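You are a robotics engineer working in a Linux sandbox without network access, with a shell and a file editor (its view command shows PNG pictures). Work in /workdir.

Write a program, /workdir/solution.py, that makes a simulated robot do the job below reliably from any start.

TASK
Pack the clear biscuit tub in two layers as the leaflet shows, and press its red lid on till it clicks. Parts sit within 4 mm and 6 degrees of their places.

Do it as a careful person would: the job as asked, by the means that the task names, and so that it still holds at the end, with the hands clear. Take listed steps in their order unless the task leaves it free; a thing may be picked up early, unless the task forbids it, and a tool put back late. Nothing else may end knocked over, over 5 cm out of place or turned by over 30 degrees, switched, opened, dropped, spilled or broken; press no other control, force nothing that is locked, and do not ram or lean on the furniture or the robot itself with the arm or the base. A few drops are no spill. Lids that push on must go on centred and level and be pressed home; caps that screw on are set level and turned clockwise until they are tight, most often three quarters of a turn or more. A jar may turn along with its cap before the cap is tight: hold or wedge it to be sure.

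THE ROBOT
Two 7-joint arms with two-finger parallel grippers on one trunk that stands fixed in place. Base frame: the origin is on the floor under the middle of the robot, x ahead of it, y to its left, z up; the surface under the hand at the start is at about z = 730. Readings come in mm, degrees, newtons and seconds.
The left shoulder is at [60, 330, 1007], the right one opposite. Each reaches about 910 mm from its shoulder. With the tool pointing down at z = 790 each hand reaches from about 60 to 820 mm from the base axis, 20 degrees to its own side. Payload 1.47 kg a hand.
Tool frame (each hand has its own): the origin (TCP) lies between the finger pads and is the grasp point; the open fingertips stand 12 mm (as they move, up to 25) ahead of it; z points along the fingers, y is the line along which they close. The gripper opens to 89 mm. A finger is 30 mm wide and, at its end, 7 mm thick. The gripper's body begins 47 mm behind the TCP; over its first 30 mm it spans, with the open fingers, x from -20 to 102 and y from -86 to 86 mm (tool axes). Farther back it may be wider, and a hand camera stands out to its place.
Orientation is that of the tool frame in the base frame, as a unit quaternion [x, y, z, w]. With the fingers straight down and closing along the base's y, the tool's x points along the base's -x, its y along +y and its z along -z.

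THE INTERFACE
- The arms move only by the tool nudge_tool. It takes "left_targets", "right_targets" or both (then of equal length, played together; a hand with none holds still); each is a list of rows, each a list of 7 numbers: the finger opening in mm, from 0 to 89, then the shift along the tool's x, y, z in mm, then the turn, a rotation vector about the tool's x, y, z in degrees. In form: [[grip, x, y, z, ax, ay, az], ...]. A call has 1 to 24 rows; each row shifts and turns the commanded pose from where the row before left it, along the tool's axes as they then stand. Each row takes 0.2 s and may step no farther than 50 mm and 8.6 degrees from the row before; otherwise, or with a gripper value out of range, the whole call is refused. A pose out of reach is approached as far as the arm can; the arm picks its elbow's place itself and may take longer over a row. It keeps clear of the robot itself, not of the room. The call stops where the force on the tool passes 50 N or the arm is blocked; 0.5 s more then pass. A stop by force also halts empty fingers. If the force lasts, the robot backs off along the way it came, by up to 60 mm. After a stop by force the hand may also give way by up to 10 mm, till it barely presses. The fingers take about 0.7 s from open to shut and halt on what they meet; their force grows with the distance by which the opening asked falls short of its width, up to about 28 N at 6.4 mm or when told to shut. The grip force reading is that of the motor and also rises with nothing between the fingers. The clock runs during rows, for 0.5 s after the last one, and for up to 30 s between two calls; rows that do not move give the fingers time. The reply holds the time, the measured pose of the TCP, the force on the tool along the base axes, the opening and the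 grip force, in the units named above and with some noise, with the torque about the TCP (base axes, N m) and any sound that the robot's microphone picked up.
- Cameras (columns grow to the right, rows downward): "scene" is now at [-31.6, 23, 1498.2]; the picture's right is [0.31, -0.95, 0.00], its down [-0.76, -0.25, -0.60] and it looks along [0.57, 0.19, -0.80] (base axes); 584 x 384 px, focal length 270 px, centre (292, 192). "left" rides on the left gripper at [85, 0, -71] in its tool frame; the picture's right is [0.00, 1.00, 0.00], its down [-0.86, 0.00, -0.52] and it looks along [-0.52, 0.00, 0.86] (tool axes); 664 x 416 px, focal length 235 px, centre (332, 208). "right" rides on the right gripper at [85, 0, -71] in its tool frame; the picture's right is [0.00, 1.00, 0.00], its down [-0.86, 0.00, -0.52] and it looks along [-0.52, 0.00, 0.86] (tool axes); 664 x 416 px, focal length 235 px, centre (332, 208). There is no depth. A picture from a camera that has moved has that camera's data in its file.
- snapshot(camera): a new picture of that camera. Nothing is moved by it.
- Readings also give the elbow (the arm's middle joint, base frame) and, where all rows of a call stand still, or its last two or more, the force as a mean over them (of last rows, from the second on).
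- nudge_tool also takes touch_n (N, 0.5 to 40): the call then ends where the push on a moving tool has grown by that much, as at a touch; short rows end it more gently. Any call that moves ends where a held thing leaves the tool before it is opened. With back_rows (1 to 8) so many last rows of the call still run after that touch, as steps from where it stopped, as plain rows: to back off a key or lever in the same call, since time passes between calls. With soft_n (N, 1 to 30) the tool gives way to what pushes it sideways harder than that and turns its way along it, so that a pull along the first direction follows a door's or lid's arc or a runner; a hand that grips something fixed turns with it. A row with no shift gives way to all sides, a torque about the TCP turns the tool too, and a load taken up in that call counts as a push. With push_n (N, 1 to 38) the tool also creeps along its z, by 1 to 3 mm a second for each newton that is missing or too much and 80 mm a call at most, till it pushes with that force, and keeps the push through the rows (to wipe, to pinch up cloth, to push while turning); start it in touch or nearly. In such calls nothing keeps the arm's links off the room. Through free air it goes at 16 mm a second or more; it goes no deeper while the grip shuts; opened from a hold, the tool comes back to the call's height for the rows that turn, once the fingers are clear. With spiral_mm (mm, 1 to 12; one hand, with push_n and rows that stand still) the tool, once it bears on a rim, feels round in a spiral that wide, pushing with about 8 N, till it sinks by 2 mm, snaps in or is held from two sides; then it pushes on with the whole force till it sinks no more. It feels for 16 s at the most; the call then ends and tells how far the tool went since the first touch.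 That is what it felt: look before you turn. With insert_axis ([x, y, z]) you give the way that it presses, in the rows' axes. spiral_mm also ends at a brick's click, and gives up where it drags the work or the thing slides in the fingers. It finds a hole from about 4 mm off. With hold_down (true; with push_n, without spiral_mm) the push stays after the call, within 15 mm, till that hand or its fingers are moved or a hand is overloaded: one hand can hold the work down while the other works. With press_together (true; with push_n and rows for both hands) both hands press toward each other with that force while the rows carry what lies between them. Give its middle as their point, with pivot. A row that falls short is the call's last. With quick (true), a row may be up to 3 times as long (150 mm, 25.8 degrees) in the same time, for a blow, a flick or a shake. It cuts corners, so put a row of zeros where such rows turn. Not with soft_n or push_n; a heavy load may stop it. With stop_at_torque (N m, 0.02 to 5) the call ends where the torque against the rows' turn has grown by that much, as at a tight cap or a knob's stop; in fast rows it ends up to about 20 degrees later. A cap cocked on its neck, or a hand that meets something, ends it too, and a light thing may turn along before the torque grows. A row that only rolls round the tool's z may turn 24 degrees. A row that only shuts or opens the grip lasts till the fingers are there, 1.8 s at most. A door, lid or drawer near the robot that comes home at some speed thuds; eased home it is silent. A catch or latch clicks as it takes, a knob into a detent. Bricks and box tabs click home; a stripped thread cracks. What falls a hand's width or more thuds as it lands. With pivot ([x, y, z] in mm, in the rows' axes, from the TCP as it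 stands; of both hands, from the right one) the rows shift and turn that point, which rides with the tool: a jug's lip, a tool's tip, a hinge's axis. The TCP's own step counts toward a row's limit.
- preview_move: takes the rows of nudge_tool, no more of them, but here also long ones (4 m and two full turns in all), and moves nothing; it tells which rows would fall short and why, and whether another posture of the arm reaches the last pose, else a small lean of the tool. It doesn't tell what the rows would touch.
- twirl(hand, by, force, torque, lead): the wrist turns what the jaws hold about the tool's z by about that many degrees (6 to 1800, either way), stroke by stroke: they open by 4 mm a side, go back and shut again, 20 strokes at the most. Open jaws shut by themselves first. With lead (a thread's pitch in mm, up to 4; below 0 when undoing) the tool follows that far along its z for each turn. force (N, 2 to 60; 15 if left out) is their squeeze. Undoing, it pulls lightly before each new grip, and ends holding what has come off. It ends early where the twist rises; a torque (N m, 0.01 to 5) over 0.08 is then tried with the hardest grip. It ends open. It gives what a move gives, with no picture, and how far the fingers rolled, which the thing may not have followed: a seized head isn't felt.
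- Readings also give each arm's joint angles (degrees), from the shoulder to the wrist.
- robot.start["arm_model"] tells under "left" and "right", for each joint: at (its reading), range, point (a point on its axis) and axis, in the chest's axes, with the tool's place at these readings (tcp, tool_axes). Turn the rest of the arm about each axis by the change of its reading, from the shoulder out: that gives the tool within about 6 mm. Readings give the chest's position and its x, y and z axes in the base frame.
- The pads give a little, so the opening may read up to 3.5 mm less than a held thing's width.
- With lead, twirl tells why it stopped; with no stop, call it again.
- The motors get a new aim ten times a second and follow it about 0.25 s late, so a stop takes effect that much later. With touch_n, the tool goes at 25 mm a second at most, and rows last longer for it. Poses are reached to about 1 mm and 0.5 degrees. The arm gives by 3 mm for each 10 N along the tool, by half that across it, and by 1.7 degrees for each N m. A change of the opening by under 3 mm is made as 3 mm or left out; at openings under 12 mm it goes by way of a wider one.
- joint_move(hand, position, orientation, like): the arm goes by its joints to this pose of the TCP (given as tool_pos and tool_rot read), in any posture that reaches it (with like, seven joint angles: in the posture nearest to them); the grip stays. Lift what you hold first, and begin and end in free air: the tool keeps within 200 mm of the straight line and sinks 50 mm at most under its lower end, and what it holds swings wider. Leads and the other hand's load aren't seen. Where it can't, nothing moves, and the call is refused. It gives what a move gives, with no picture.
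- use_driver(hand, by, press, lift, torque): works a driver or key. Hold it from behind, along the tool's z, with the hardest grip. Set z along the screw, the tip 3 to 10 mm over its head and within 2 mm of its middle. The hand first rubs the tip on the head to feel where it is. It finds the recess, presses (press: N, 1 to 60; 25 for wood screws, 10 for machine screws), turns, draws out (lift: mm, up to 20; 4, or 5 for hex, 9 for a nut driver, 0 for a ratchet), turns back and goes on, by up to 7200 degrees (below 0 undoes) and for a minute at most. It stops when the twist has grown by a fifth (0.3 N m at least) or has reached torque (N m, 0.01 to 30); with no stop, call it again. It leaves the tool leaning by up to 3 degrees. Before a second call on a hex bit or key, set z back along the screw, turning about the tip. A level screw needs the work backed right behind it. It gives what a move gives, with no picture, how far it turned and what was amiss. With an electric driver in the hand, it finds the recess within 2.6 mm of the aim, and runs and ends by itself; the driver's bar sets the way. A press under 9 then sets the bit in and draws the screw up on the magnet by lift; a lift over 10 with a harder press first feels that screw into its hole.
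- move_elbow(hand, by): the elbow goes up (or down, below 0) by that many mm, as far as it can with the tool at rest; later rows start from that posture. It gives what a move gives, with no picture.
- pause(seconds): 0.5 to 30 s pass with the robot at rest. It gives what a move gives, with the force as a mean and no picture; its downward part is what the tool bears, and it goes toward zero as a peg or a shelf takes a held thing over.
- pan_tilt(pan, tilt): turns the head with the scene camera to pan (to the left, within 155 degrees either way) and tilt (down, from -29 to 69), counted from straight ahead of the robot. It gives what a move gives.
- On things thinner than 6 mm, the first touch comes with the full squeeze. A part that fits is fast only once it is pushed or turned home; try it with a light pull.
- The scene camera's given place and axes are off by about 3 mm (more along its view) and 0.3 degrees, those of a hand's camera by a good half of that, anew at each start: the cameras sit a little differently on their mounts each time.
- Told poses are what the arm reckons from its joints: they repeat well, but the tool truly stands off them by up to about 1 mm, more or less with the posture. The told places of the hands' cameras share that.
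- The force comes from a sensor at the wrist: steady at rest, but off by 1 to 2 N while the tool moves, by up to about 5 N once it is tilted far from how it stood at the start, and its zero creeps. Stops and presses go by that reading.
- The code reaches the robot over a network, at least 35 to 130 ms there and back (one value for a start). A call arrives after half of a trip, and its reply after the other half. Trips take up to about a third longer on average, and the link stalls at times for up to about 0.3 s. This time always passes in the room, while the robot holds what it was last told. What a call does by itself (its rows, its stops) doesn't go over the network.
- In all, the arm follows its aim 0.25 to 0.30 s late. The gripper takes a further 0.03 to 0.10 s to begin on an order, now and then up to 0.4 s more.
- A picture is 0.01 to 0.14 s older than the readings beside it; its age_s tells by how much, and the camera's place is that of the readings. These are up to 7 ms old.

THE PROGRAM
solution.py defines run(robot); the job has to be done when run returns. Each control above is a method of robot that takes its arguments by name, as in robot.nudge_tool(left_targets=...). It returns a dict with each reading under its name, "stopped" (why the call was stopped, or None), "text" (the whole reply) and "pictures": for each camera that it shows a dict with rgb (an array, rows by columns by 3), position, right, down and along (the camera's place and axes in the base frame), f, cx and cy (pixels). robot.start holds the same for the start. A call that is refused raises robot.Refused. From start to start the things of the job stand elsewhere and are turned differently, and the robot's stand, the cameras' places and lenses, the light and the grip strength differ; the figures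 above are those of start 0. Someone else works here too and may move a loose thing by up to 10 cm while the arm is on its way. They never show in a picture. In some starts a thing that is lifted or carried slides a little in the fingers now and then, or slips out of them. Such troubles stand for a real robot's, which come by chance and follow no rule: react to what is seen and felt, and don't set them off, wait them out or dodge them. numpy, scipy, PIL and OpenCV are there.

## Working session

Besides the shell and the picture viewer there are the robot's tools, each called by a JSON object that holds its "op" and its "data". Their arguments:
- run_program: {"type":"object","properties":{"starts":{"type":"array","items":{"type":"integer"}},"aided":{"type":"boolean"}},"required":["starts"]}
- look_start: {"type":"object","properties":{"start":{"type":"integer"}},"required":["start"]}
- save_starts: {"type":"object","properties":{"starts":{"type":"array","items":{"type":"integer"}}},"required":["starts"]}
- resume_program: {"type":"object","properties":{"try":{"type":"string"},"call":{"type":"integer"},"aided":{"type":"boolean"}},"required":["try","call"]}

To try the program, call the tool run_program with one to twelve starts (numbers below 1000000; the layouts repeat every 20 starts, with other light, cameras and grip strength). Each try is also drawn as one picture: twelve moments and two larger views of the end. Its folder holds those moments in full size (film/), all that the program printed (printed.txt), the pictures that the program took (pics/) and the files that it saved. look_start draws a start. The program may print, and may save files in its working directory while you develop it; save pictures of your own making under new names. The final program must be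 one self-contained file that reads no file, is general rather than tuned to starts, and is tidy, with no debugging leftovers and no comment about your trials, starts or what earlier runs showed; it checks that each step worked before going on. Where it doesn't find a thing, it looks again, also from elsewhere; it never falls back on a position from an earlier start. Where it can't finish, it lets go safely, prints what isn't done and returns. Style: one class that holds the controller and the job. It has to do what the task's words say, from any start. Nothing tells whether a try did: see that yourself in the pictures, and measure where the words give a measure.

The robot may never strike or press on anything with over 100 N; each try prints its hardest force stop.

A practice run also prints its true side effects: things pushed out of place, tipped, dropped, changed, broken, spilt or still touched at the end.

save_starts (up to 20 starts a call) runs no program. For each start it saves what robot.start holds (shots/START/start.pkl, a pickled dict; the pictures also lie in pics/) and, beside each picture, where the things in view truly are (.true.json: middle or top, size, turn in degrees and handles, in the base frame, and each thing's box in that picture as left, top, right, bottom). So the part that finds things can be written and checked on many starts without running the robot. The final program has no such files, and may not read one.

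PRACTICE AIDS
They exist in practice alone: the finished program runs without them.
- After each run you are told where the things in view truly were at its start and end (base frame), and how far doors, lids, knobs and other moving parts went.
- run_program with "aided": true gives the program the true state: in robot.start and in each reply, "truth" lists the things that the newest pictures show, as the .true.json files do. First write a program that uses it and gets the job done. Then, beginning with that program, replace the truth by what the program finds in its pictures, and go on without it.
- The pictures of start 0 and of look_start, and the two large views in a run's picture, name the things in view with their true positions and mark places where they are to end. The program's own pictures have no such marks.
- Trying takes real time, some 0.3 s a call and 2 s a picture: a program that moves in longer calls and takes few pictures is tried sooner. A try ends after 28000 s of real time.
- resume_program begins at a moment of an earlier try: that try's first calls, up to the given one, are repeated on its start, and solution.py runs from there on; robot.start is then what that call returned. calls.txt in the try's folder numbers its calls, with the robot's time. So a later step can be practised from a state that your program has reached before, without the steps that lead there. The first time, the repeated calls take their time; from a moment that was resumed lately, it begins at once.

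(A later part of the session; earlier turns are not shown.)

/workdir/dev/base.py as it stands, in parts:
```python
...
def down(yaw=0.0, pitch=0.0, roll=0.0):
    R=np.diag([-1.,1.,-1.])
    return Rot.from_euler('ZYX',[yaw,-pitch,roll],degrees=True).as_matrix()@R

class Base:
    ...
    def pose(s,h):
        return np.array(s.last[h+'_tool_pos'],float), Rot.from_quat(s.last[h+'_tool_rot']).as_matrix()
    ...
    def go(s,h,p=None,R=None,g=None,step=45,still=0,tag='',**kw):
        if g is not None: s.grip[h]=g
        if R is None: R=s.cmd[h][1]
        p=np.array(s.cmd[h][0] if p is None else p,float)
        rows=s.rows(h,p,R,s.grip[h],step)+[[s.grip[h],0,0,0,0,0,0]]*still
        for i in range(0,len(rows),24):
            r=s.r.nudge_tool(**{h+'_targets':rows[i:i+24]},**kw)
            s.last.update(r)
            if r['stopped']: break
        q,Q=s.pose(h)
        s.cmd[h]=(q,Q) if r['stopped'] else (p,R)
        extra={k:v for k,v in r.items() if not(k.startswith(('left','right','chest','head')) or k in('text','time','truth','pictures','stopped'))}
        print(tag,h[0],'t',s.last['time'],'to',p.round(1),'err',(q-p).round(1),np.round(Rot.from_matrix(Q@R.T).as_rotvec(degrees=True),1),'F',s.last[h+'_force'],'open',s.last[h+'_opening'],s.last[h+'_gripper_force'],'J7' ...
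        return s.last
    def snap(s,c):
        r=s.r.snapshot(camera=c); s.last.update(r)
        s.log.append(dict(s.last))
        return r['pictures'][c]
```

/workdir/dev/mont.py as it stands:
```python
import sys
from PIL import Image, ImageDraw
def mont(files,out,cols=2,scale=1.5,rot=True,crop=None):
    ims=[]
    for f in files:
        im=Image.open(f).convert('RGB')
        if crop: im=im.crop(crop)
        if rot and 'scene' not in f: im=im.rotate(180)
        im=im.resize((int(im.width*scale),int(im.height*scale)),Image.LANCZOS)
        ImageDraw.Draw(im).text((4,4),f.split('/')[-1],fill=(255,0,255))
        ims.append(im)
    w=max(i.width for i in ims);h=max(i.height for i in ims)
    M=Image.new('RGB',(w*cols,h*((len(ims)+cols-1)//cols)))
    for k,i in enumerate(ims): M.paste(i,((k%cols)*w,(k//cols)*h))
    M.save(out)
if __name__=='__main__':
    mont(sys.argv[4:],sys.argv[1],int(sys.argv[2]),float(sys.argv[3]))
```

```bash
cd /workdir; python3 - <<'E'
s=open('dev/base.py').read()
s=s.replace("s.cmd[h]=(q,Q) if r['stopped'] else (p,R)","""if r['stopped'] and 'line' in r['stopped']:
            p0=s.cmd[h][0]; d=(p-p0)/np.linalg.norm(p-p0)
            s.cmd[h]=(p0+d*(d@(q-p0)),R)
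        else: s.cmd[h]=(q,Q) if r['stopped'] else (p,R)""")
s=s.replace("k in('text',","k.startswith('stopped') or k in('text',").replace("s.last['stopped'] or ''","(s.last['stopped'] or '')[:70]")
s+='''    def truth(s,names=None):
        for t in s.last.get('truth',[]):
            if names is None or any(n in t['name'] for n in names): print('   T',t['name'],t['centre'],t['yaw'],t['tilt'],t['foot_top_z'])
'''
open('dev/base.py','w').write(s)
E
cat dev/base.py > solution.py; cat >> solution.py <<'E'
def run(robot):
    b=Base(robot); L='left'
    b.go('right',[487,-120,850],down(-10),g=40)
    for h in (4,8,11,13,15,17):
        b.go('right',[487,-120,734+24.3+h],g=40)
        b.go('right',g=25,still=3,tag='grip h%d'%h)
        b.go('right',g=40,still=2)
    b.go('right',[487,-120,790],g=0,still=3)
    b.go('right',[487,-120,772],step=0.8,touch_n=1.5,tag='top')
    b.go('right',[487,-120,850])
    b.go('right',[450,-300,950],down(-10),g=89)
    T=np.array([633,88.]); ty=-4
    b.go(L,[490,411,850],down(70),g=30); b.snap(L)
    b.go(L,[490,411,763])
    b.go(L,g=0,still=3,tag='grip')
    b.go(L,[490,411,840]); b.snap(L)
    b.go(L,[*T,840],down(90+ty)); b.snap(L)
    b.go(L,[*T,815],step=2,touch_n=3,tag='enter'); b.snap(L)
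    b.go(L,[*T,772],step=4,touch_n=3,tag='enter')
    b.go(L,[*T,758],step=1,touch_n=3,tag='floor'); b.snap(L)
    b.go(L,g=16,still=3)
    b.go(L,[*T,880]); b.go(L,g=89,still=2); b.snap(L); b.truth(['tub','insert'])
    b.go(L,[T[0]+60,T[1],880],down(ty)); b.snap(L)
    a=np.radians(ty); ex=np.array([np.cos(a),np.sin(a)]); ey=np.array([-np.sin(a),np.cos(a)])
    B=[(545,-61),(546,-120),(546,-179),(487,-61),(487,-120),(487,-179)]
    # (short, long, yaw, pitch, roll)
    W=[(28,50,40,15,0),(28,0,0,0,0),(28,-50,-18,0,10),(-28,50,-18,0,-10),(-28,0,0,0,0),(-28,-50,40,-15,0)]
    for bi,(u,v,yaw,pitch,roll) in zip(B,W):
        R=down(0,pitch); tip=np.array([*bi,734+10.])
        b.go(L,tip+[0,0,90]-24.3*R[:,2],R,g=44)
        b.go(L,tip-24.3*R[:,2]); b.go(L,g=25,still=3,tag='grip')
        b.go(L,tip+[0,0,70]-24.3*R[:,2]); b.snap(L)
        R2=down(yaw+ty,pitch,roll); rel=R.T@(np.array([*bi,734.])-(tip-24.3*R[:,2]))
        w=np.array([*(T+u*ex+v*ey),735.])
        p=w-R2@rel
        b.go(L,p-R2[:,2]*70,R2); b.snap(L)
        b.go(L,p-R2[:,2]*10,step=15)
        b.go(L,p-[0,0,-6]); b.go(L,p-[0,0,5],step=0.8,touch_n=1.5,tag='set')
        b.go(L,g=32,still=3,tag='open'); b.snap(L)
        b.go(L,p-R2[:,2]*75,step=20); b.snap(L); b.truth(['tub','insert','pine'])
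    pickle.dump(b.log,open('log.pkl','wb'))
E
```

```text
(no output)
```

{"op": "run_program", "data": {"starts": [0], "aided": true}}

```text
start 0: the program ran to its end; ended at 172 s after 126 calls; force stops 7, the hardest at 64 N; side effects: none; picture: runs/006_start0/film.png
truly, at the start (base frame, mm): biscuit tub middle [633.0, 88.0, 761.0], turned -94.0 degrees; well insert middle [490.0, 411.0, 744.0], turned 70.0 degrees; ribbed insert middle [660.0, 334.0, 741.0], turned -90.0 degrees; pineapple biscuit middle [545.0, -61.0, 745.0], turned 90.0 degrees; pineapple biscuit middle [546.0, -120.0, 745.0], turned 130.0 degrees; pineapple biscuit middle [546.0, -179.0, 745.0], turned 170.0 degrees; pineapple biscuit middle [487.0, -61.0, 745.0], turned -150.0 degrees; pineapple biscuit middle [487.0, -120.0, 745.0], turned -110.0 degrees; pineapple biscuit middle [487.0, -179.0, 745.0], turned -70.0 degrees; cheese stick middle [496.0, 229.0, 741.0], turned -95.0 degrees; cheese stick middle [488.0, 183.0, 741.0], turned -104.0 degrees; cheese stick middle [480.0, 136.0, 741.0], turned -97.0 degrees; cheese stick middle [472.0, 90.0, 741.0], turned -106.0 degrees; tub lid middle [660.0, -105.0, 747.0], turned -90.0 degrees; cheese stick sheet middle [484.0, 159.0, 734.0], turned -100.0 degrees; biscuit sheet middle [516.0, -120.0, 734.0], turned -90.0 degrees
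truly, at the end (base frame, mm): biscuit tub middle [655.0, 62.0, 761.0], turned -99.0 degrees; well insert middle [656.0, 63.0, 748.0], turned 81.0 degrees; ribbed insert middle [660.0, 334.0, 741.0], turned -90.0 degrees; pineapple biscuit middle [546.0, -60.0, 745.0], turned 90.0 degrees; pineapple biscuit middle [683.0, 57.0, 748.0], turned 122.0 degrees; pineapple biscuit middle [676.0, 7.0, 748.0], turned 143.0 degrees; pineapple biscuit middle [641.0, 110.0, 749.0], turned -127.0 degrees; pineapple biscuit middle [488.0, -116.0, 745.0], turned -109.0 degrees; pineapple biscuit middle [486.0, -178.0, 745.0], turned -71.0 degrees; cheese stick middle [496.0, 229.0, 741.0], turned -95.0 degrees; cheese stick middle [488.0, 183.0, 741.0], turned -104.0 degrees; cheese stick middle [480.0, 136.0, 741.0], turned -97.0 degrees; cheese stick middle [472.0, 90.0, 741.0], turned -106.0 degrees; tub lid middle [655.0, -118.0, 747.0], turned -93.0 degrees; cheese stick sheet middle [484.0, 159.0, 734.0], turned -100.0 degrees; leaflet middle [833.0, 119.0, 863.0], turned -90.0 degrees
r [2.6 1.5 0.5] [-0.3 -0.4  0.4] F [0.7, 0.5, -0.2] open 43.9 0.0 J7 -125.3  {'stops so far': '5, the hardest at 64 N'}
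 l t 158.0 to [ 493.3 -179.   767.5] err [1.3 0.6 0.8] [-0.4 -0.3  0.2] F [0.0, 0.2, -0.1] open 43.9 0.2 J7 -125.4  {'stops so far': '5, the hardest at 64 N'}
grip l t 159.9 to [ 493.3 -179.   767.5] err [2.4 0.  2.2] [-0.1 -0.2  0.4] F [-0.3, 0.1, 2.4] open 26.4 4.8 J7 -125.6  {'stops so far': '5, the hardest at 64 N'}
 l t 161.1 to [ 493.3 -179.   837.5] err [ 1.7  0.7 -0.6] [ 0.  -0.2  0.2] F [-0.2, 0.3, -0.1] open 24.0 0.1 J7 -125.5 stopped in row 2 (left hand): the held thing left the tool; the comman {'stops so far': '5, the hardest at 64 N'}
 l t 164.0 to [621.3  54.4 836.1] err [-0.7 -1.3 -0.1] [ 0.  -0.  -0.2] F [0.0, 0.3, -0.1] open 24.0 0.0 J7 -114.2  {'stops so far': '5, the hardest at 64 N'}
 l t 165.8 to [608.8  45.3 778.1] err [12.1  1.5 40.3] [ 0.7 -1.6  0.5] F [-0.5, 1.0, 4.3] open 24.7 0.2 J7 -112.6 stopped in row 4 (left hand): the force on the tool passed its limit a {'stops so far': '6, the hardest at 64 N'}
 l t 167.1 to [606.7  43.8 774.5] err [ 6.2 -1.  14. ] [-0.2 -0.6  0. ] F [3.6, -1.1, 4.1] open 31.2 9.0 J7 -111.9 stopped in row 2 (left hand): the force on the tool passed its limit a {'stops so far': '7, the hardest at 64 N'}
set l t 168.8 to [606.7  43.8 763.5] err [15.7  1.  51. ] [ 0.2 -1.3  0.1] F [1.1, -0.4, 1.8] open 24.5 0.0 J7 -111.9 stopped in row 5 (left hand): the force on the tool changed by as much {'stops so far': '7, the hardest at 64 N'}
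open l t 170.5 to [619.5  41.8 815.1] err [ 2.4  3.8 -0.9] [ 0.2 -1.1  0.2] F [0.2, -1.1, 2.4] open 32.4 0.1 J7 -111.9  {'stops so far': '7, the hardest at 64 N'}
 l t 171.9 to [622.4  55.2 840.9] err [ 0.7  3.8 -1.4] [ 0.2 -1.3  0.1] F [0.1, 0.2, -0.1] open 32.4 0.0 J7 -113.0  {'stops so far': '7, the hardest at 64 N'}
   T biscuit tub [655.0, 62.0, 761.0] -99.0 0 [730.0, 792.0]
   T well insert [656.0, 63.0, 748.0] 81.0 0 [734.0, 763.0]
   T ribbed insert [660.0, 334.0, 741.0] -90.0 0 [730.0, 753.0]
   T pineapple biscuit [546.0, -60.0, 745.0] 90.0 0 [734.0, 755.0]
   T pineapple biscuit [683.0, 57.0, 748.0] 122.0 0 [737.0, 758.0]
   T pineapple biscuit [676.0, 7.0, 748.0] 143.0 0 [737.0, 758.0]
   T pineapple biscuit [641.0, 110.0, 749.0] -127.0 155 [732.0, 766.0]
   T pineapple biscuit [488.0, -116.0, 745.0] -109.0 0 [734.0, 755.0]
   T pineapple biscuit [486.0, -178.0, 745.0] -71.0 0 [734.0, 755.0]
   T tub lid [655.0, -118.0, 747.0] -93.0 0 [730.0, 765.0]
```

```bash
cd /workdir; grep -v "^ [lr] t" runs/006_start0/printed.txt | grep -v "T pine.* \[5[4]\|T pine.* \[48\|T ribbed\|T tub lid" | cut -c1-200
```

```text
grip h4 r t 4.7 to [ 487.  -120.   762.3] err [-0.4 -0.4 -0.2] [ 0.2 -0.  -0.2] F [0.2, 0.2, -0.1] open 28.3 12.0 J7 -168.2  
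grip h8 r t 8.8 to [ 487.  -120.   766.3] err [-0.1 -0.3 -0.5] [ 0.2 -0.  -0.2] F [-0.3, 0.4, 0.2] open 28.3 10.8 J7 -167.7  
grip h11 r t 13.0 to [ 487.  -120.   769.3] err [ 0.1 -0.4  0.4] [ 0.2 -0.  -0.2] F [0.3, 0.2, 2.3] open 27.1 4.4 J7 -167.3  
grip h13 r t 17.2 to [ 487.  -120.   771.3] err [ 0.2 -0.3 -0.3] [ 0.2 -0.  -0.2] F [-0.2, 0.0, 0.5] open 25.9 2.6 J7 -167.1  
grip h15 r t 21.3 to [ 487.  -120.   773.3] err [ 0.2 -0.3 -0.5] [ 0.2 -0.  -0.2] F [-0.2, 0.2, 0.1] open 24.5 0.0 J7 -166.9  
grip h17 r t 25.5 to [ 487.  -120.   775.3] err [-0.1 -0.5 -0.3] [ 0.2 -0.  -0.2] F [-0.1, 0.0, -0.2] open 24.5 0.0 J7 -166.6  
top r t 32.2 to [ 487. -120.  772.] err [-0.4  0.3  7.6] [ 0.2 -0.  -0.2] F [0.1, 0.2, 0.5] open 0.0 22.1 J7 -165.7 stopped in row 15 (right hand): the force on the tool changed by as mu 
grip l t 41.5 to [490. 411. 763.] err [-0.3  0.3  0.6] [0.  0.2 0. ] F [0.0, -0.1, 0.9] open 10.1 28.0 J7 -146.5  
enter l t 48.6 to [633.  88. 815.] err [0.  0.3 0.1] [ 0.1  0.1 -0.1] F [-0.1, 0.3, -0.6] open 10.1 28.6 J7 -91.7  
enter l t 51.7 to [633.  88. 772.] err [0.3 0.7 0.7] [ 0.1  0.1 -0.1] F [-0.1, 0.2, -0.6] open 10.1 27.4 J7 -93.4  
floor l t 54.0 to [633.  88. 758.] err [0.5 0.6 9.5] [ 0.1  0.1 -0.1] F [0.0, 0.2, 0.0] open 10.1 28.1 J7 -93.5 stopped in row 8 (left hand): the force on the tool changed by as much 
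   T biscuit tub [633.0, 89.0, 761.0] -94.0 0 [730.0, 792.0]
   T well insert [634.0, 90.0, 748.0] 86.0 0 [734.0, 763.0]
grip l t 68.8 to [538.7 -61.  767.5] err [ 0.6 -0.4  1.6] [-0.2 -0.1  0.1] F [0.3, -0.8, 2.3] open 26.9 5.7 J7 -148.8  
set l t 77.0 to [659.3 132.2 763.5] err [0.7 0.2 6.2] [-0.   0.  -0.3] F [-0.3, 0.2, 0.3] open 24.5 0.1 J7 -136.1 stopped in row 8 (left hand): the force on the tool changed by as much 
open l t 78.8 to [659.3 132.2 769.7] err [0.7 0.2 0. ] [-0.   0.  -0.3] F [0.1, 0.1, 0.0] open 32.4 0.1 J7 -136.1  
   T biscuit tub [633.0, 89.0, 761.0] -94.0 0 [730.0, 792.0]
   T well insert [634.0, 90.0, 748.0] 86.0 0 [734.0, 763.0]
grip l t 85.7 to [ 546.  -120.   768.3] err [ 0.1 -0.3  0.8] [ 0.1  0.  -0.1] F [0.2, 0.1, 0.7] open 28.3 11.0 J7 -149.7  
set l t 93.3 to [660.9  86.  764.3] err [0.2 0.2 8.6] [ 0.   0.  -0.2] F [0.1, 0.2, 0.4] open 27.6 10.1 J7 -172.5 stopped in row 5 (left hand): the force on the tool changed by as much 
open l t 95.1 to [660.9  86.  772.9] err [0.2 0.3 0. ] [ 0.   0.  -0.2] F [0.2, 0.2, 0.2] open 31.9 0.0 J7 -172.5  
   T biscuit tub [633.0, 89.0, 761.0] -94.0 0 [730.0, 792.0]
   T well insert [634.0, 89.0, 748.0] 86.0 0 [734.0, 763.0]
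   T pineapple biscuit [661.0, 86.0, 748.0] 128.0 0 [737.0, 758.0]
grip l t 102.5 to [ 546.  -179.   768.3] err [-0.1  0.5 -0.1] [0.2 0.2 0.1] F [-0.1, 0.2, 0.0] open 28.3 12.5 J7 -140.3  
set l t 111.4 to [655.2  30.6 763.8] err [  9.  -10.7  55.1] [0.4 0.2 0. ] F [0.8, 0.5, 1.5] open 28.3 12.6 J7 -175.1 stopped in row 3 (left hand): the force on the tool changed by as much {'stops so 
open l t 113.0 to [664.   20.3 819. ] err [-1.  -2.   0.1] [ 0.3  0.3 -0.1] F [-1.2, 0.0, 2.5] open 31.9 0.1 J7 -175.0  {'stops so far': '1, the hardest at 51 N'}
   T biscuit tub [644.0, 81.0, 761.0] -94.0 0 [730.0, 792.0]
   T well insert [645.0, 82.0, 748.0] 86.0 0 [734.0, 763.0]
   T pineapple biscuit [672.0, 79.0, 748.0] 128.0 0 [737.0, 758.0]
   T pineapple biscuit [668.0, 26.0, 750.0] 149.0 15 [735.0, 765.0]
grip l t 121.6 to [487.  -61.  768.3] err [-0.9 -0.3 -0.1] [ 0.6  0.3 -0.1] F [0.1, 0.2, -0.2] open 28.8 11.9 J7 -142.9  {'stops so far': '1, the hardest at 51 N'}
set l t 130.9 to [610.8 145.4 763.8] err [12.8  0.6 55.8] [-0.4 -0.1 -0.2] F [0.3, -0.4, 0.7] open 27.1 5.2 J7 -168.8 stopped in row 3 (left hand): the force on the tool changed by as much {'stops so 
open l t 133.5 to [624.  145.3 819.5] err [0.2 4.7 0.2] [-0.5 -0.  -0.1] F [0.0, 0.0, -0.1] open 32.4 0.1 J7 -169.3  {'stops so far': '3, the hardest at 63 N'}
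   T biscuit tub [655.0, 76.0, 761.0] -95.0 0 [730.0, 792.0]
   T well insert [656.0, 77.0, 748.0] 85.0 0 [734.0, 763.0]
   T pineapple biscuit [683.0, 74.0, 748.0] 127.0 0 [737.0, 758.0]
   T pineapple biscuit [678.0, 21.0, 750.0] 148.0 15 [735.0, 765.0]
   T pineapple biscuit [638.0, 123.0, 749.0] -123.0 151 [731.0, 767.0]
grip l t 142.1 to [ 487.  -120.   768.3] err [-0.7  3.8  2.7] [-0.2  0.2 -0.1] F [-0.3, 0.2, 0.2] open 26.4 2.8 J7 -115.2 stopped in row 4 (left hand): the held thing left the tool; the comman {'stops
set l t 149.9 to [605.1  90.  764.3] err [11.  -8.6 53.6] [0. 0. 0.] F [0.1, -0.3, 1.1] open 25.2 0.0 J7 -141.2 stopped in row 1 (left hand): the force on the tool changed by as much {'stops so far': 
open l t 152.5 to [616.4  82.8 818. ] err [ 1.2  1.1 -0.1] [0. 0. 0.] F [-0.1, 0.2, 0.1] open 31.9 0.1 J7 -141.4  {'stops so far': '5, the hardest at 64 N'}
   T biscuit tub [669.0, 71.0, 761.0] -95.0 0 [730.0, 792.0]
   T well insert [670.0, 72.0, 748.0] 85.0 0 [734.0, 763.0]
   T pineapple biscuit [697.0, 69.0, 748.0] 127.0 0 [737.0, 758.0]
   T pineapple biscuit [692.0, 16.0, 750.0] 147.0 14 [735.0, 764.0]
   T pineapple biscuit [652.0, 118.0, 749.0] -123.0 152 [731.0, 767.0]
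grip l t 159.9 to [ 493.3 -179.   767.5] err [2.4 0.  2.2] [-0.1 -0.2  0.4] F [-0.3, 0.1, 2.4] open 26.4 4.8 J7 -125.6  {'stops so far': '5, the hardest at 64 N'}
set l t 168.8 to [606.7  43.8 763.5] err [15.7  1.  51. ] [ 0.2 -1.3  0.1] F [1.1, -0.4, 1.8] open 24.5 0.0 J7 -111.9 stopped in row 5 (left hand): the force on the tool changed by as much {'stops so 
open l t 170.5 to [619.5  41.8 815.1] err [ 2.4  3.8 -0.9] [ 0.2 -1.1  0.2] F [0.2, -1.1, 2.4] open 32.4 0.1 J7 -111.9  {'stops so far': '7, the hardest at 64 N'}
   T biscuit tub [655.0, 62.0, 761.0] -99.0 0 [730.0, 792.0]
   T well insert [656.0, 63.0, 748.0] 81.0 0 [734.0, 763.0]
   T pineapple biscuit [683.0, 57.0, 748.0] 122.0 0 [737.0, 758.0]
   T pineapple biscuit [676.0, 7.0, 748.0] 143.0 0 [737.0, 758.0]
   T pineapple biscuit [641.0, 110.0, 749.0] -127.0 155 [732.0, 766.0]
```

```bash
cd /workdir/runs/006_start0/pics; ls *.png | tr '\n' ' '; F=($(ls *left.png)); python3 /workdir/dev/mont.py /tmp/a.png 3 0.9 ${F[2]} ${F[3]} ${F[4]} ${F[5]} ${F[6]} ${F[7]} ${F[12]} ${F[13]} ${F[14]}
```

```text
000_left.png 000_right.png 000_scene.png 031_left.png 036_left.png 038_left.png 041_left.png 045_left.png 050_left.png 052_left.png 059_left.png 061_left.png 067_left.png 069_left.png 075_left.png 078_left.png 084_left.png 086_left.png 092_left.png 095_left.png 101_left.png 103_left.png 109_left.png 112_left.png 118_left.png 120_left.png 126_left.png 128_left.png 134_left.png 136_left.png 142_left.png 144_left.png 150_left.png 152_left.png 
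```

View /tmp/a.png

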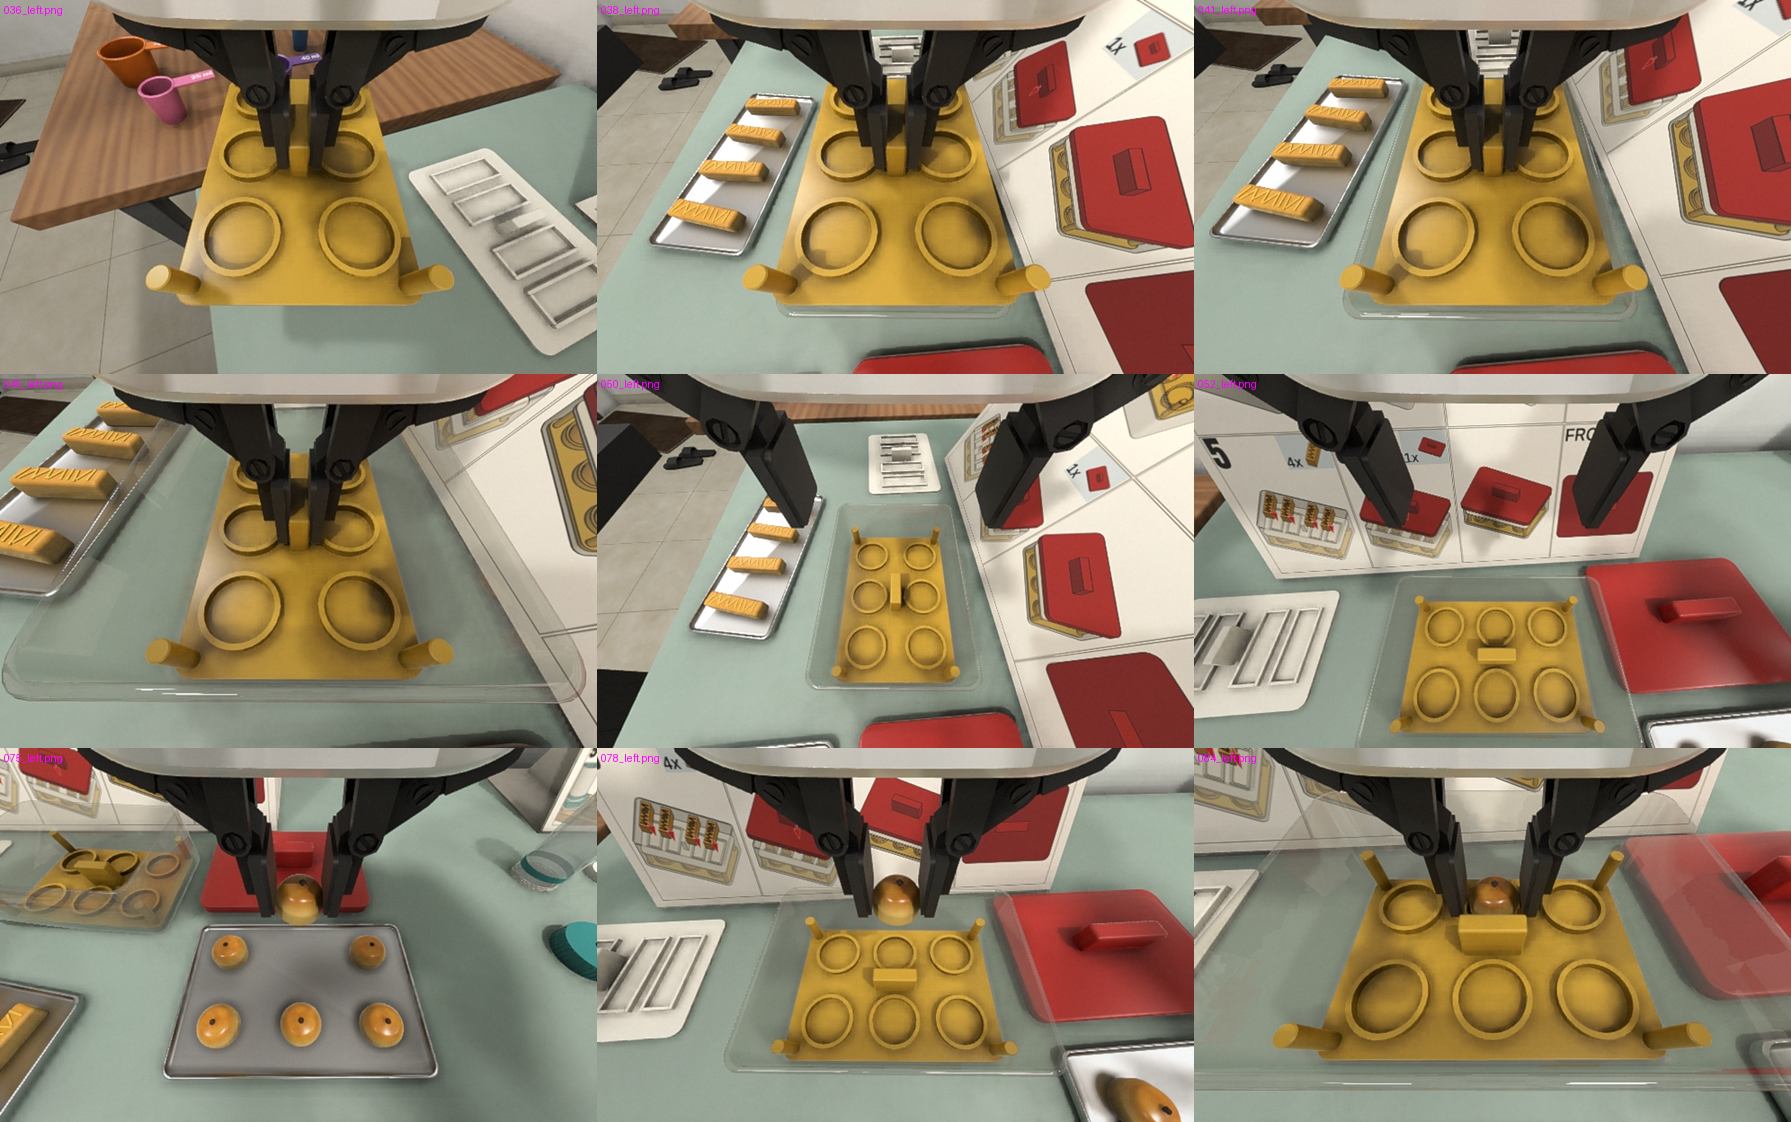

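```bash
cd /workdir; cat dev/base.py > solution.py; cat >> solution.py <<'E'
def run(robot):
    b=Base(robot); L='left'
    b.go('right',[450,-300,950],down(-10),g=89)
    b.go(L,[335,150,850],down(45),g=30)
    for d in (5,14,30,38,44,48,52,56):
        b.go(L,[335,150,754.6-d])
        b.go(L,[352 if d>36 else 358,150,754.6-d])
        r=b.go(L,b.cmd[L][0]+[24,0,0],step=1,touch_n=2)
        print('TOUCH',d,b.pose(L)[0],r['left_force'],r['stopped'] is not None)
        b.go(L,[335,150,754.6-d])
    b.go(L,[335,150,850],g=89)
    b.go(L,[470,160,860],down(0,55)); b.go(L,[460,160,812],down(0,55)); b.snap(L)
    b.go(L,[470,160,860],down(0,55));b.go(L,[470,-120,860],down(0,55)); b.go(L,[470,-120,812],down(0,55)); b.snap(L)
    b.go(L,[470,-120,880],down(0,55))
    b.go(L,[490,300,900],down(30))
    T=np.array([633,88.]); ty=-4
    b.go(L,[490,411,850],down(70),g=30)
    b.go(L,[490,411,765])
    b.go(L,g=0,still=3,tag='grip')
    b.go(L,[490,411,840])
    b.go(L,[*T,840],down(90+ty))
    b.go(L,[*T,815],step=2,touch_n=3,tag='enter')
    b.go(L,[*T,774],step=4,touch_n=3,tag='enter')
    b.go(L,[*T,760],step=1,touch_n=3,tag='floor')
    b.go(L,g=16,still=3)
    b.go(L,[*T,880],g=16); b.go(L,g=0,still=2)
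    b.go(L,[*T,800]); b.go(L,[*T,778],step=1,touch_n=2,tag='fintop'); b.go(L,[*T,880])
    b.go(L,[660,334,850],down(10),g=20); b.go(L,[660,334,850],down(0)); 
    b.go(L,g=0,still=2); b.go(L,[660,334,786]); b.go(L,[660,334,770],step=1,touch_n=2,tag='ribfintop'); b.go(L,[660,334,800]); b.go(L,g=20,still=2)
    b.go(L,[660,334,775]); b.go(L,[660,334,755],step=1,touch_n=2,tag='ribtop')
    b.go(L,b.cmd[L][0]+[0,0,2])
    b.go(L,g=0,still=3,tag='grip')
    b.go(L,[660,334,845]); b.snap(L)
    b.go(L,[*T,845],down(ty)); b.snap(L)
    b.go(L,[*T,815],step=2,touch_n=3,tag='enter'); b.snap(L)
    b.go(L,[*T,792],step=1,touch_n=3,tag='posts')
    b.go(L,g=16,still=3)
    b.go(L,[*T,880]); b.go(L,g=89,still=2); b.snap(L); b.truth(['tub','insert'])
    a=np.radians(ty); ex=np.array([np.cos(a),np.sin(a)]); ey=np.array([-np.sin(a),np.cos(a)])
    S=[(496,229,-5),(488,183,-14),(480,136,-7),(472,90,-16)]
    for (x,y,yaw),v in zip(S,(56,23,-23,-56)):
        b.go(L,[x,y,840],down(yaw),g=28)
        b.go(L,[x,y,734+25+6.5]); b.go(L,g=10,still=3,tag='grip')
        b.go(L,[x,y,840]); b.snap(L)
        w=T+v*ey
        b.go(L,[*w,840],down(ty)); b.snap(L)
        b.go(L,[*w,810],step=4,touch_n=2); b.go(L,[*w,790],step=1,touch_n=2,tag='set')
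        b.go(L,g=19,still=3,tag='open')
        b.go(L,[*w,860]); b.snap(L); b.truth(['tub','insert','stick'])
    b.go(L,[450,350,950],down(20),g=89)
    Rr='right'
    b.go(Rr,[660,-105,850],down(-90),g=0); b.go(Rr,[660,-105,800]); b.go(Rr,[660,-105,780],step=1,touch_n=2,tag='handletop');b.go(Rr,[660,-105,810]);b.go(Rr,g=34,still=3)
    b.go(Rr,[660,-105,780]); b.go(Rr,[660,-105,760],step=1,touch_n=2,tag='lidtop')
    b.go(Rr,b.cmd[Rr][0]+[0,0,2]); b.go(Rr,g=0,still=3,tag='grip'); z=b.cmd[Rr][0][2]
    b.go(Rr,[660,-105,z+85]); b.snap(Rr)
    b.go(Rr,[*T,z+85],down(-90+ty)); b.snap(Rr)
    b.go(Rr,[*T,z+70]); b.snap(Rr)
    b.go(Rr,[*T,z+48],step=1,touch_n=3,tag='lid'); print(z,b.last['right_moment']); b.snap(Rr); b.truth(['tub'])
    for f in (8,8,10,10):
        r=b.go(Rr,b.cmd[Rr][0]-[0,0,12],step=0.5,touch_n=f,tag='press'); print(r['right_moment']); b.truth(['tub lid'])
    b.go(Rr,g=30,still=3); b.go(Rr,[600,0,900]); b.snap(Rr); b.truth()
    pickle.dump(b.log,open('log.pkl','wb'))
E
```

```text
(no output)
```

{"op": "run_program", "data": {"starts": [0], "aided": true}}

```text
start 0: the program ran to its end; ended at 252 s after 153 calls; force stops 0; side effects: none; picture: runs/007_start0/film.png
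truly, at the start (base frame, mm): biscuit tub middle [633.0, 88.0, 761.0], turned -94.0 degrees; well insert middle [490.0, 411.0, 744.0], turned 70.0 degrees; ribbed insert middle [660.0, 334.0, 741.0], turned -90.0 degrees; pineapple biscuit middle [545.0, -61.0, 745.0], turned 90.0 degrees; pineapple biscuit middle [546.0, -120.0, 745.0], turned 130.0 degrees; pineapple biscuit middle [546.0, -179.0, 745.0], turned 170.0 degrees; pineapple biscuit middle [487.0, -61.0, 745.0], turned -150.0 degrees; pineapple biscuit middle [487.0, -120.0, 745.0], turned -110.0 degrees; pineapple biscuit middle [487.0, -179.0, 745.0], turned -70.0 degrees; cheese stick middle [496.0, 229.0, 741.0], turned -95.0 degrees; cheese stick middle [488.0, 183.0, 741.0], turned -104.0 degrees; cheese stick middle [480.0, 136.0, 741.0], turned -97.0 degrees; cheese stick middle [472.0, 90.0, 741.0], turned -106.0 degrees; tub lid middle [660.0, -105.0, 747.0], turned -90.0 degrees; cheese stick sheet middle [484.0, 159.0, 734.0], turned -100.0 degrees; biscuit sheet middle [516.0, -120.0, 734.0], turned -90.0 degrees
truly, at the end (base frame, mm): biscuit tub middle [633.0, 88.0, 761.0], turned -94.0 degrees; well insert middle [634.0, 89.0, 748.0], turned 86.0 degrees; ribbed insert middle [633.0, 89.0, 774.0], turned -93.0 degrees; pineapple biscuit middle [545.0, -61.0, 745.0], turned 90.0 degrees; pineapple biscuit middle [546.0, -120.0, 745.0], turned 130.0 degrees; pineapple biscuit middle [546.0, -179.0, 745.0], turned 170.0 degrees; pineapple biscuit middle [487.0, -61.0, 745.0], turned -150.0 degrees; pineapple biscuit middle [487.0, -120.0, 745.0], turned -110.0 degrees; pineapple biscuit middle [487.0, -179.0, 745.0], turned -70.0 degrees; cheese stick middle [638.0, 144.0,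 773.0], turned -94.0 degrees; cheese stick middle [635.0, 112.0, 773.0], turned -94.0 degrees; cheese stick middle [632.0, 67.0, 773.0], turned -94.0 degrees; cheese stick middle [630.0, 32.0, 773.0], turned -94.0 degrees; tub lid middle [633.0, 88.0, 803.0], turned -94.0 degrees; biscuit sheet middle [516.0, -120.0, 734.0], turned -90.0 degrees; cheese stick sheet middle [484.0, 159.0, 734.0], turned -100.0 degrees
.6 [-0.11, 0.02, 0.0]
   T biscuit tub [633.0, 88.0, 761.0] -94.0 0 [730.0, 792.0]
   T tub lid [632.0, 88.0, 803.0] -94.0 0 [785.0, 821.0]
press r t 236.6 to [633.   88.  811.4] err [-0.4 -0.1 11.9] [ 0.2 -0.3  0.2] F [0.0, 0.1, 1.0] open 16.1 27.8 J7 -63.7 stopped in row 14 (right hand): the force on the tool changed by as mu 
[-0.16, 0.01, 0.0]
   T tub lid [633.0, 88.0, 803.0] -94.0 0 [785.0, 820.0]
press r t 240.0 to [633.   88.  811.3] err [-0.7 -0.2 12. ] [ 0.2 -0.3  0.2] F [-0.2, 0.2, 0.9] open 16.1 28.0 J7 -63.7 stopped in row 14 (right hand): the force on the tool changed by as mu 
[-0.17, -0.01, -0.01]
   T tub lid [632.0, 88.0, 803.0] -94.0 0 [785.0, 820.0]
press r t 244.2 to [633.   88.  811.3] err [-0.3 -0.1 12. ] [ 0.2 -0.3  0.2] F [0.0, 0.2, 1.7] open 16.1 28.0 J7 -63.5 stopped in row 17 (right hand): the force on the tool changed by as mu 
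[-0.16, 0.01, 0.0]
   T tub lid [633.0, 88.0, 803.0] -94.0 0 [785.0, 820.0]
press r t 248.3 to [633.   88.  811.3] err [-0.3  0.  12. ] [ 0.2 -0.3  0.2] F [-0.2, 0.2, 1.3] open 16.1 27.9 J7 -63.4 stopped in row 17 (right hand): the force on the tool changed by as mu 
[-0.14, -0.02, -0.01]
   T tub lid [633.0, 88.0, 803.0] -94.0 0 [785.0, 820.0]
 r t 250.0 to [633.   88.  823.3] err [-0.3  0.1  0. ] [ 0.2 -0.3  0.2] F [-0.1, 0.5, 0.7] open 30.0 0.0 J7 -63.4  {'heard': 'snap'}
 r t 251.4 to [600.   0. 900.] err [-0.5 -0.2 -0.9] [ 0.3 -0.2  0.2] F [0.1, 0.2, 0.0] open 30.0 0.0 J7 -74.6  
   T biscuit tub [633.0, 88.0, 761.0] -94.0 0 [730.0, 792.0]
   T well insert [634.0, 89.0, 748.0] 86.0 0 [734.0, 763.0]
   T ribbed insert [633.0, 89.0, 774.0] -93.0 0 [763.0, 786.0]
   T pineapple biscuit [545.0, -61.0, 745.0] 90.0 0 [734.0, 755.0]
   T pineapple biscuit [546.0, -120.0, 745.0] 130.0 0 [734.0, 755.0]
   T pineapple biscuit [546.0, -179.0, 745.0] 170.0 0 [734.0, 755.0]
   T pineapple biscuit [487.0, -61.0, 745.0] -150.0 0 [734.0, 755.0]
   T pineapple biscuit [487.0, -120.0, 745.0] -110.0 0 [734.0, 755.0]
   T pineapple biscuit [487.0, -179.0, 745.0] -70.0 0 [734.0, 755.0]
   T cheese stick [638.0, 144.0, 773.0] -94.0 0 [766.0, 781.0]
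   T cheese stick [635.0, 112.0, 773.0] -94.0 0 [766.0, 781.0]
   T cheese stick [632.0, 67.0, 773.0] -94.0 0 [766.0, 781.0]
   T cheese stick [630.0, 32.0, 773.0] -94.0 0 [766.0, 781.0]
   T tub lid [633.0, 88.0, 803.0] -94.0 0 [785.0, 820.0]
   T biscuit sheet [516.0, -120.0, 734.0] -90.0 0 [730.0, 738.0]
   T cheese stick sheet [484.0, 159.0, 734.0] -100.0 0 [730.0, 738.0]
```

```bash
cd /workdir; grep -v "^ [lr] t" runs/007_start0/printed.txt | grep -v "T pine\|T cheese stick \[4\|sheet" | sed 's/stopped in row.*asked/STOP/; s/stopped in row \([0-9]*\) ([a-z ]*): the force on the tool changed by as mu[ch]*/TOUCH\1/' | cut -c1-220
```

```text
TOUCH 5 [373.6 149.9 749.5] [-0.5, -0.1, 0.0] True
TOUCH 14 [373.7 149.8 740.1] [-0.7, 0.0, 0.0] True
TOUCH 30 [373.8 150.1 723.9] [-0.4, 0.3, -0.7] True
TOUCH 38 [373.8 149.9 716.4] [-0.9, 0.0, -0.4] True
TOUCH 44 [368.2 149.7 710.2] [-0.8, -0.2, -0.1] True
TOUCH 48 [367.8 149.9 706.3] [-0.6, 0.1, -0.2] True
TOUCH 52 [365.3 150.  702.2] [-0.3, 0.2, 0.0] True
TOUCH 56 [363.2 150.  699.1] [-0.7, 0.2, 0.3] True
grip l t 80.5 to [490. 411. 765.] err [-0.3 -0.4 -0.9] [-0.1  0.1  0.2] F [0.0, 0.1, 0.1] open 10.1 27.8 J7 -130.9  
enter l t 87.2 to [633.  88. 815.] err [-0.4  0.  -0.3] [-0.  -0.2 -0.1] F [0.0, 0.0, -0.5] open 10.1 28.2 J7 -77.8  
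enter l t 90.1 to [633.  88. 774.] err [-0.4 -0.2  0.1] [-0.  -0.2 -0.1] F [0.2, 0.1, -0.5] open 10.1 27.8 J7 -79.0  
floor l t 92.7 to [633.  88. 760.] err [ 0.4 -0.1  8.6] [-0.1 -0.2 -0.1] F [0.4, 0.1, 0.6] open 10.1 28.1 J7 -79.1 TOUCH9 
fintop l t 102.0 to [633.  88. 778.] err [ 0.  -0.2  9.7] [-0.1 -0.2 -0.1] F [0.1, 0.3, 0.4] open 0.0 22.1 J7 -78.7 TOUCH14 
ribfintop l t 112.8 to [660. 334. 770.] err [-0.3  0.   7.6] [0.  0.  0.2] F [0.1, 0.1, 0.3] open 0.0 22.6 J7 -172.1 TOUCH11 
ribtop l t 119.9 to [660. 334. 755.] err [-0.2  0.2  7.6] [0.  0.  0.2] F [0.0, 0.4, 0.5] open 19.9 0.1 J7 -171.7 TOUCH15 
grip l t 122.8 to [660.  334.  764.6] err [-0.4  0.1  0.1] [0.  0.  0.2] F [0.0, 0.2, -0.1] open 7.9 27.5 J7 -171.7  
enter l t 130.2 to [633.  88. 815.] err [ 0.3  0.7 10.9] [-0.  -0.6  0.1] F [-0.2, -0.1, 0.3] open 7.9 27.6 J7 -151.1 TOUCH12 
posts l t 131.8 to [633.  88. 792.] err [ 0.6  1.  34.1] [ 0.1 -0.3  0.2] F [0.1, 0.3, 0.3] open 7.9 27.9 J7 -151.1 TOUCH4 
   T biscuit tub [633.0, 88.0, 761.0] -94.0 0 [730.0, 792.0]
   T well insert [634.0, 89.0, 748.0] 86.0 0 [734.0, 763.0]
   T ribbed insert [632.0, 89.0, 774.0] -93.0 0 [763.0, 786.0]
   T tub lid [660.0, -105.0, 747.0] -90.0 0 [730.0, 765.0]
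grip l t 142.1 to [496.  229.  765.5] err [-0.6  0.1  0.5] [ 0.1 -0.2  0.2] F [-0.2, 0.4, 2.4] open 15.6 18.8 J7 -161.7  
set l t 151.1 to [636.9 143.9 790. ] err [-0.1  0.2  7.9] [ 0.1 -0.1  0.1] F [-0.1, 0.2, 0.6] open 15.6 19.2 J7 -154.9 TOUCH15 
open l t 152.6 to [636.9 143.9 797.9] err [-0.1  0.2  0. ] [ 0.1 -0.   0.1] F [0.1, 0.1, 0.0] open 18.7 0.1 J7 -154.9  
   T biscuit tub [633.0, 89.0, 761.0] -94.0 0 [730.0, 792.0]
   T well insert [634.0, 89.0, 748.0] 86.0 0 [734.0, 763.0]
   T ribbed insert [632.0, 89.0, 774.0] -93.0 0 [763.0, 786.0]
   T cheese stick [638.0, 145.0, 773.0] -94.0 0 [766.0, 781.0]
   T tub lid [660.0, -105.0, 747.0] -90.0 0 [730.0, 765.0]
grip l t 160.0 to [488.  183.  765.5] err [0.2 0.2 0.1] [ 0.  0. -0.] F [0.0, 0.1, -0.1] open 15.6 18.3 J7 -162.5  
set l t 167.7 to [634.6 110.9 790. ] err [-0.1  0.2 13.7] [ 0.1 -0.1 -0.1] F [-0.1, 0.2, 0.5] open 15.6 17.6 J7 -151.1 TOUCH8 
open l t 169.4 to [634.6 110.9 803.7] err [-0.1  0.2  0. ] [ 0.1 -0.1 -0.1] F [-0.1, 0.3, 0.4] open 18.7 0.0 J7 -151.1  
   T biscuit tub [633.0, 89.0, 761.0] -94.0 0 [730.0, 792.0]
   T well insert [634.0, 89.0, 748.0] 86.0 0 [734.0, 763.0]
   T ribbed insert [632.0, 88.0, 774.0] -93.0 0 [763.0, 786.0]
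   T cheese stick [638.0, 144.0, 773.0] -94.0 0 [766.0, 781.0]
   T cheese stick [635.0, 111.0, 773.0] -94.0 0 [766.0, 781.0]
   T tub lid [660.0, -105.0, 747.0] -90.0 0 [730.0, 765.0]
grip l t 175.8 to [480.  136.  765.5] err [-0.5 -0.4 -0.1] [ 0.1 -0.  -0.1] F [0.0, 0.4, -0.1] open 15.6 18.5 J7 -147.9  
set l t 183.3 to [631.4  65.1 790. ] err [ 0.  -0.6 14. ] [ 0.1 -0.1 -0.2] F [0.3, 0.2, 0.5] open 15.6 18.4 J7 -146.3 TOUCH8 
open l t 185.4 to [631.4  65.1 804. ] err [ 0.  -0.6  0. ] [ 0.1 -0.1 -0.2] F [-0.1, 0.4, 0.4] open 18.7 0.1 J7 -146.3  
   T biscuit tub [633.0, 89.0, 761.0] -94.0 0 [730.0, 792.0]
   T well insert [634.0, 89.0, 748.0] 86.0 0 [734.0, 763.0]
   T ribbed insert [633.0, 89.0, 774.0] -94.0 0 [763.0, 786.0]
   T cheese stick [638.0, 145.0, 773.0] -94.0 0 [766.0, 781.0]
   T cheese stick [635.0, 112.0, 773.0] -94.0 0 [766.0, 781.0]
   T cheese stick [632.0, 66.0, 773.0] -94.0 0 [766.0, 781.0]
   T tub lid [660.0, -105.0, 747.0] -90.0 0 [730.0, 765.0]
grip l t 191.5 to [472.   90.  765.5] err [-0.8 -0.3 -0.1] [-0.1 -0.2  0. ] F [0.1, 0.3, -0.1] open 15.6 18.6 J7 -148.8  
set l t 200.5 to [629.1  32.1 790. ] err [ 0.1 -0.7  7.2] [-0.2 -0.1  0.2] F [-0.3, 0.4, 0.6] open 15.6 18.3 J7 -142.7 TOUCH15 
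open l t 202.2 to [629.1  32.1 797.2] err [ 0.1 -0.7  0. ] [-0.2 -0.1  0.2] F [0.0, 0.2, 0.1] open 18.7 0.1 J7 -142.7  
   T biscuit tub [632.0, 87.0, 761.0] -94.0 0 [730.0, 792.0]
   T well insert [634.0, 88.0, 748.0] 86.0 0 [734.0, 763.0]
   T ribbed insert [632.0, 88.0, 774.0] -93.0 0 [763.0, 786.0]
   T cheese stick [638.0, 144.0, 773.0] -94.0 0 [766.0, 781.0]
   T cheese stick [635.0, 111.0, 773.0] -94.0 0 [766.0, 781.0]
   T cheese stick [632.0, 66.0, 773.0] -94.0 0 [766.0, 781.0]
   T cheese stick [630.0, 31.0, 773.0] -94.0 0 [766.0, 781.0]
   T tub lid [660.0, -105.0, 747.0] -90.0 0 [730.0, 765.0]
handletop r t 213.4 to [ 660. -105.  780.] err [0.  0.4 9.4] [ 0.1 -0.1  0.2] F [0.1, 0.6, 0.6] open 0.0 22.8 J7 -93.7 TOUCH15 
lidtop r t 221.1 to [ 660. -105.  760.] err [-0.3  0.4  5.6] [ 0.1 -0.1  0.2] F [0.1, 0.1, 0.8] open 34.1 0.2 J7 -93.8 TOUCH17 
grip r t 223.9 to [ 660.  -105.   767.6] err [-0.3  0.5  0.3] [ 0.1 -0.2  0.2] F [-0.1, 0.5, 0.1] open 16.1 28.2 J7 -93.8  
lid r t 232.9 to [633.   88.  815.6] err [-0.8  0.   7.8] [ 0.2 -0.3  0.2] F [0.5, 0.0, 1.0] open 16.1 27.9 J7 -63.8 TOUCH19 
767.6 [-0.11, 0.02, 0.0]
   T biscuit tub [633.0, 88.0, 761.0] -94.0 0 [730.0, 792.0]
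   T tub lid [632.0, 88.0, 803.0] -94.0 0 [785.0, 821.0]
press r t 236.6 to [633.   88.  811.4] err [-0.4 -0.1 11.9] [ 0.2 -0.3  0.2] F [0.0, 0.1, 1.0] open 16.1 27.8 J7 -63.7 TOUCH14 
[-0.16, 0.01, 0.0]
   T tub lid [633.0, 88.0, 803.0] -94.0 0 [785.0, 820.0]
press r t 240.0 to [633.   88.  811.3] err [-0.7 -0.2 12. ] [ 0.2 -0.3  0.2] F [-0.2, 0.2, 0.9] open 16.1 28.0 J7 -63.7 TOUCH14 
[-0.17, -0.01, -0.01]
   T tub lid [632.0, 88.0, 803.0] -94.0 0 [785.0, 820.0]
press r t 244.2 to [633.   88.  811.3] err [-0.3 -0.1 12. ] [ 0.2 -0.3  0.2] F [0.0, 0.2, 1.7] open 16.1 28.0 J7 -63.5 TOUCH17 
[-0.16, 0.01, 0.0]
   T tub lid [633.0, 88.0, 803.0] -94.0 0 [785.0, 820.0]
press r t 248.3 to [633.   88.  811.3] err [-0.3  0.  12. ] [ 0.2 -0.3  0.2] F [-0.2, 0.2, 1.3] open 16.1 27.9 J7 -63.4 TOUCH17 
[-0.14, -0.02, -0.01]
   T tub lid [633.0, 88.0, 803.0] -94.0 0 [785.0, 820.0]
   T biscuit tub [633.0, 88.0, 761.0] -94.0 0 [730.0, 792.0]
   T well insert [634.0, 89.0, 748.0] 86.0 0 [734.0, 763.0]
   T ribbed insert [633.0, 89.0, 774.0] -93.0 0 [763.0, 786.0]
   T cheese stick [638.0, 144.0, 773.0] -94.0 0 [766.0, 781.0]
   T cheese stick [635.0, 112.0, 773.0] -94.0 0 [766.0, 781.0]
   T cheese stick [632.0, 67.0, 773.0] -94.0 0 [766.0, 781.0]
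   T cheese stick [630.0, 32.0, 773.0] -94.0 0 [766.0, 781.0]
   T tub lid [633.0, 88.0, 803.0] -94.0 0 [785.0, 820.0]
```

```bash
cd /workdir/runs/007_start0/pics; grep -n heard ../printed.txt | cut -c1-200; F=($(ls *left.png)); G=($(ls *right.png)); echo ${F[@]} ${G[@]}; python3 /workdir/dev/mont.py /tmp/a.png 3 0.95 ${F[1]} ${F[2]} ${F[4]} ${F[5]} ${F[11]} ${F[18]} ${G[2]} ${G[3]} ${G[5]}; grep -n "nudge" ../calls.txt | tail -14 | tr '\n' ';'
```

```text
187: r t 250.0 to [633.   88.  823.3] err [-0.3  0.1  0. ] [ 0.2 -0.3  0.2] F [-0.1, 0.5, 0.7] open 30.0 0.0 J7 -63.4  {'heard': 'snap'}
000_left.png 048_left.png 053_left.png 090_left.png 092_left.png 095_left.png 101_left.png 106_left.png 109_left.png 115_left.png 120_left.png 123_left.png 128_left.png 134_left.png 136_left.png 142_left.png 147_left.png 150_left.png 155_left.png 000_right.png 169_right.png 171_right.png 173_right.png 176_right.png 184_right.png
135:135 217.2 s nudge_tool;136:136 221.1 s nudge_tool;137:137 222.1 s nudge_tool;138:138 223.9 s nudge_tool;139:139 225.1 s nudge_tool;141:141 227.0 s nudge_tool;143:143 228.3 s nudge_tool;145:145 232.9 s nudge_tool;147:147 236.6 s nudge_tool;148:148 240.0 s nudge_tool;149:149 244.2 s nudge_tool;150:150 248.3 s nudge_tool;151:151 250.0 s nudge_tool;152:152 251.4 s nudge_tool;
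```

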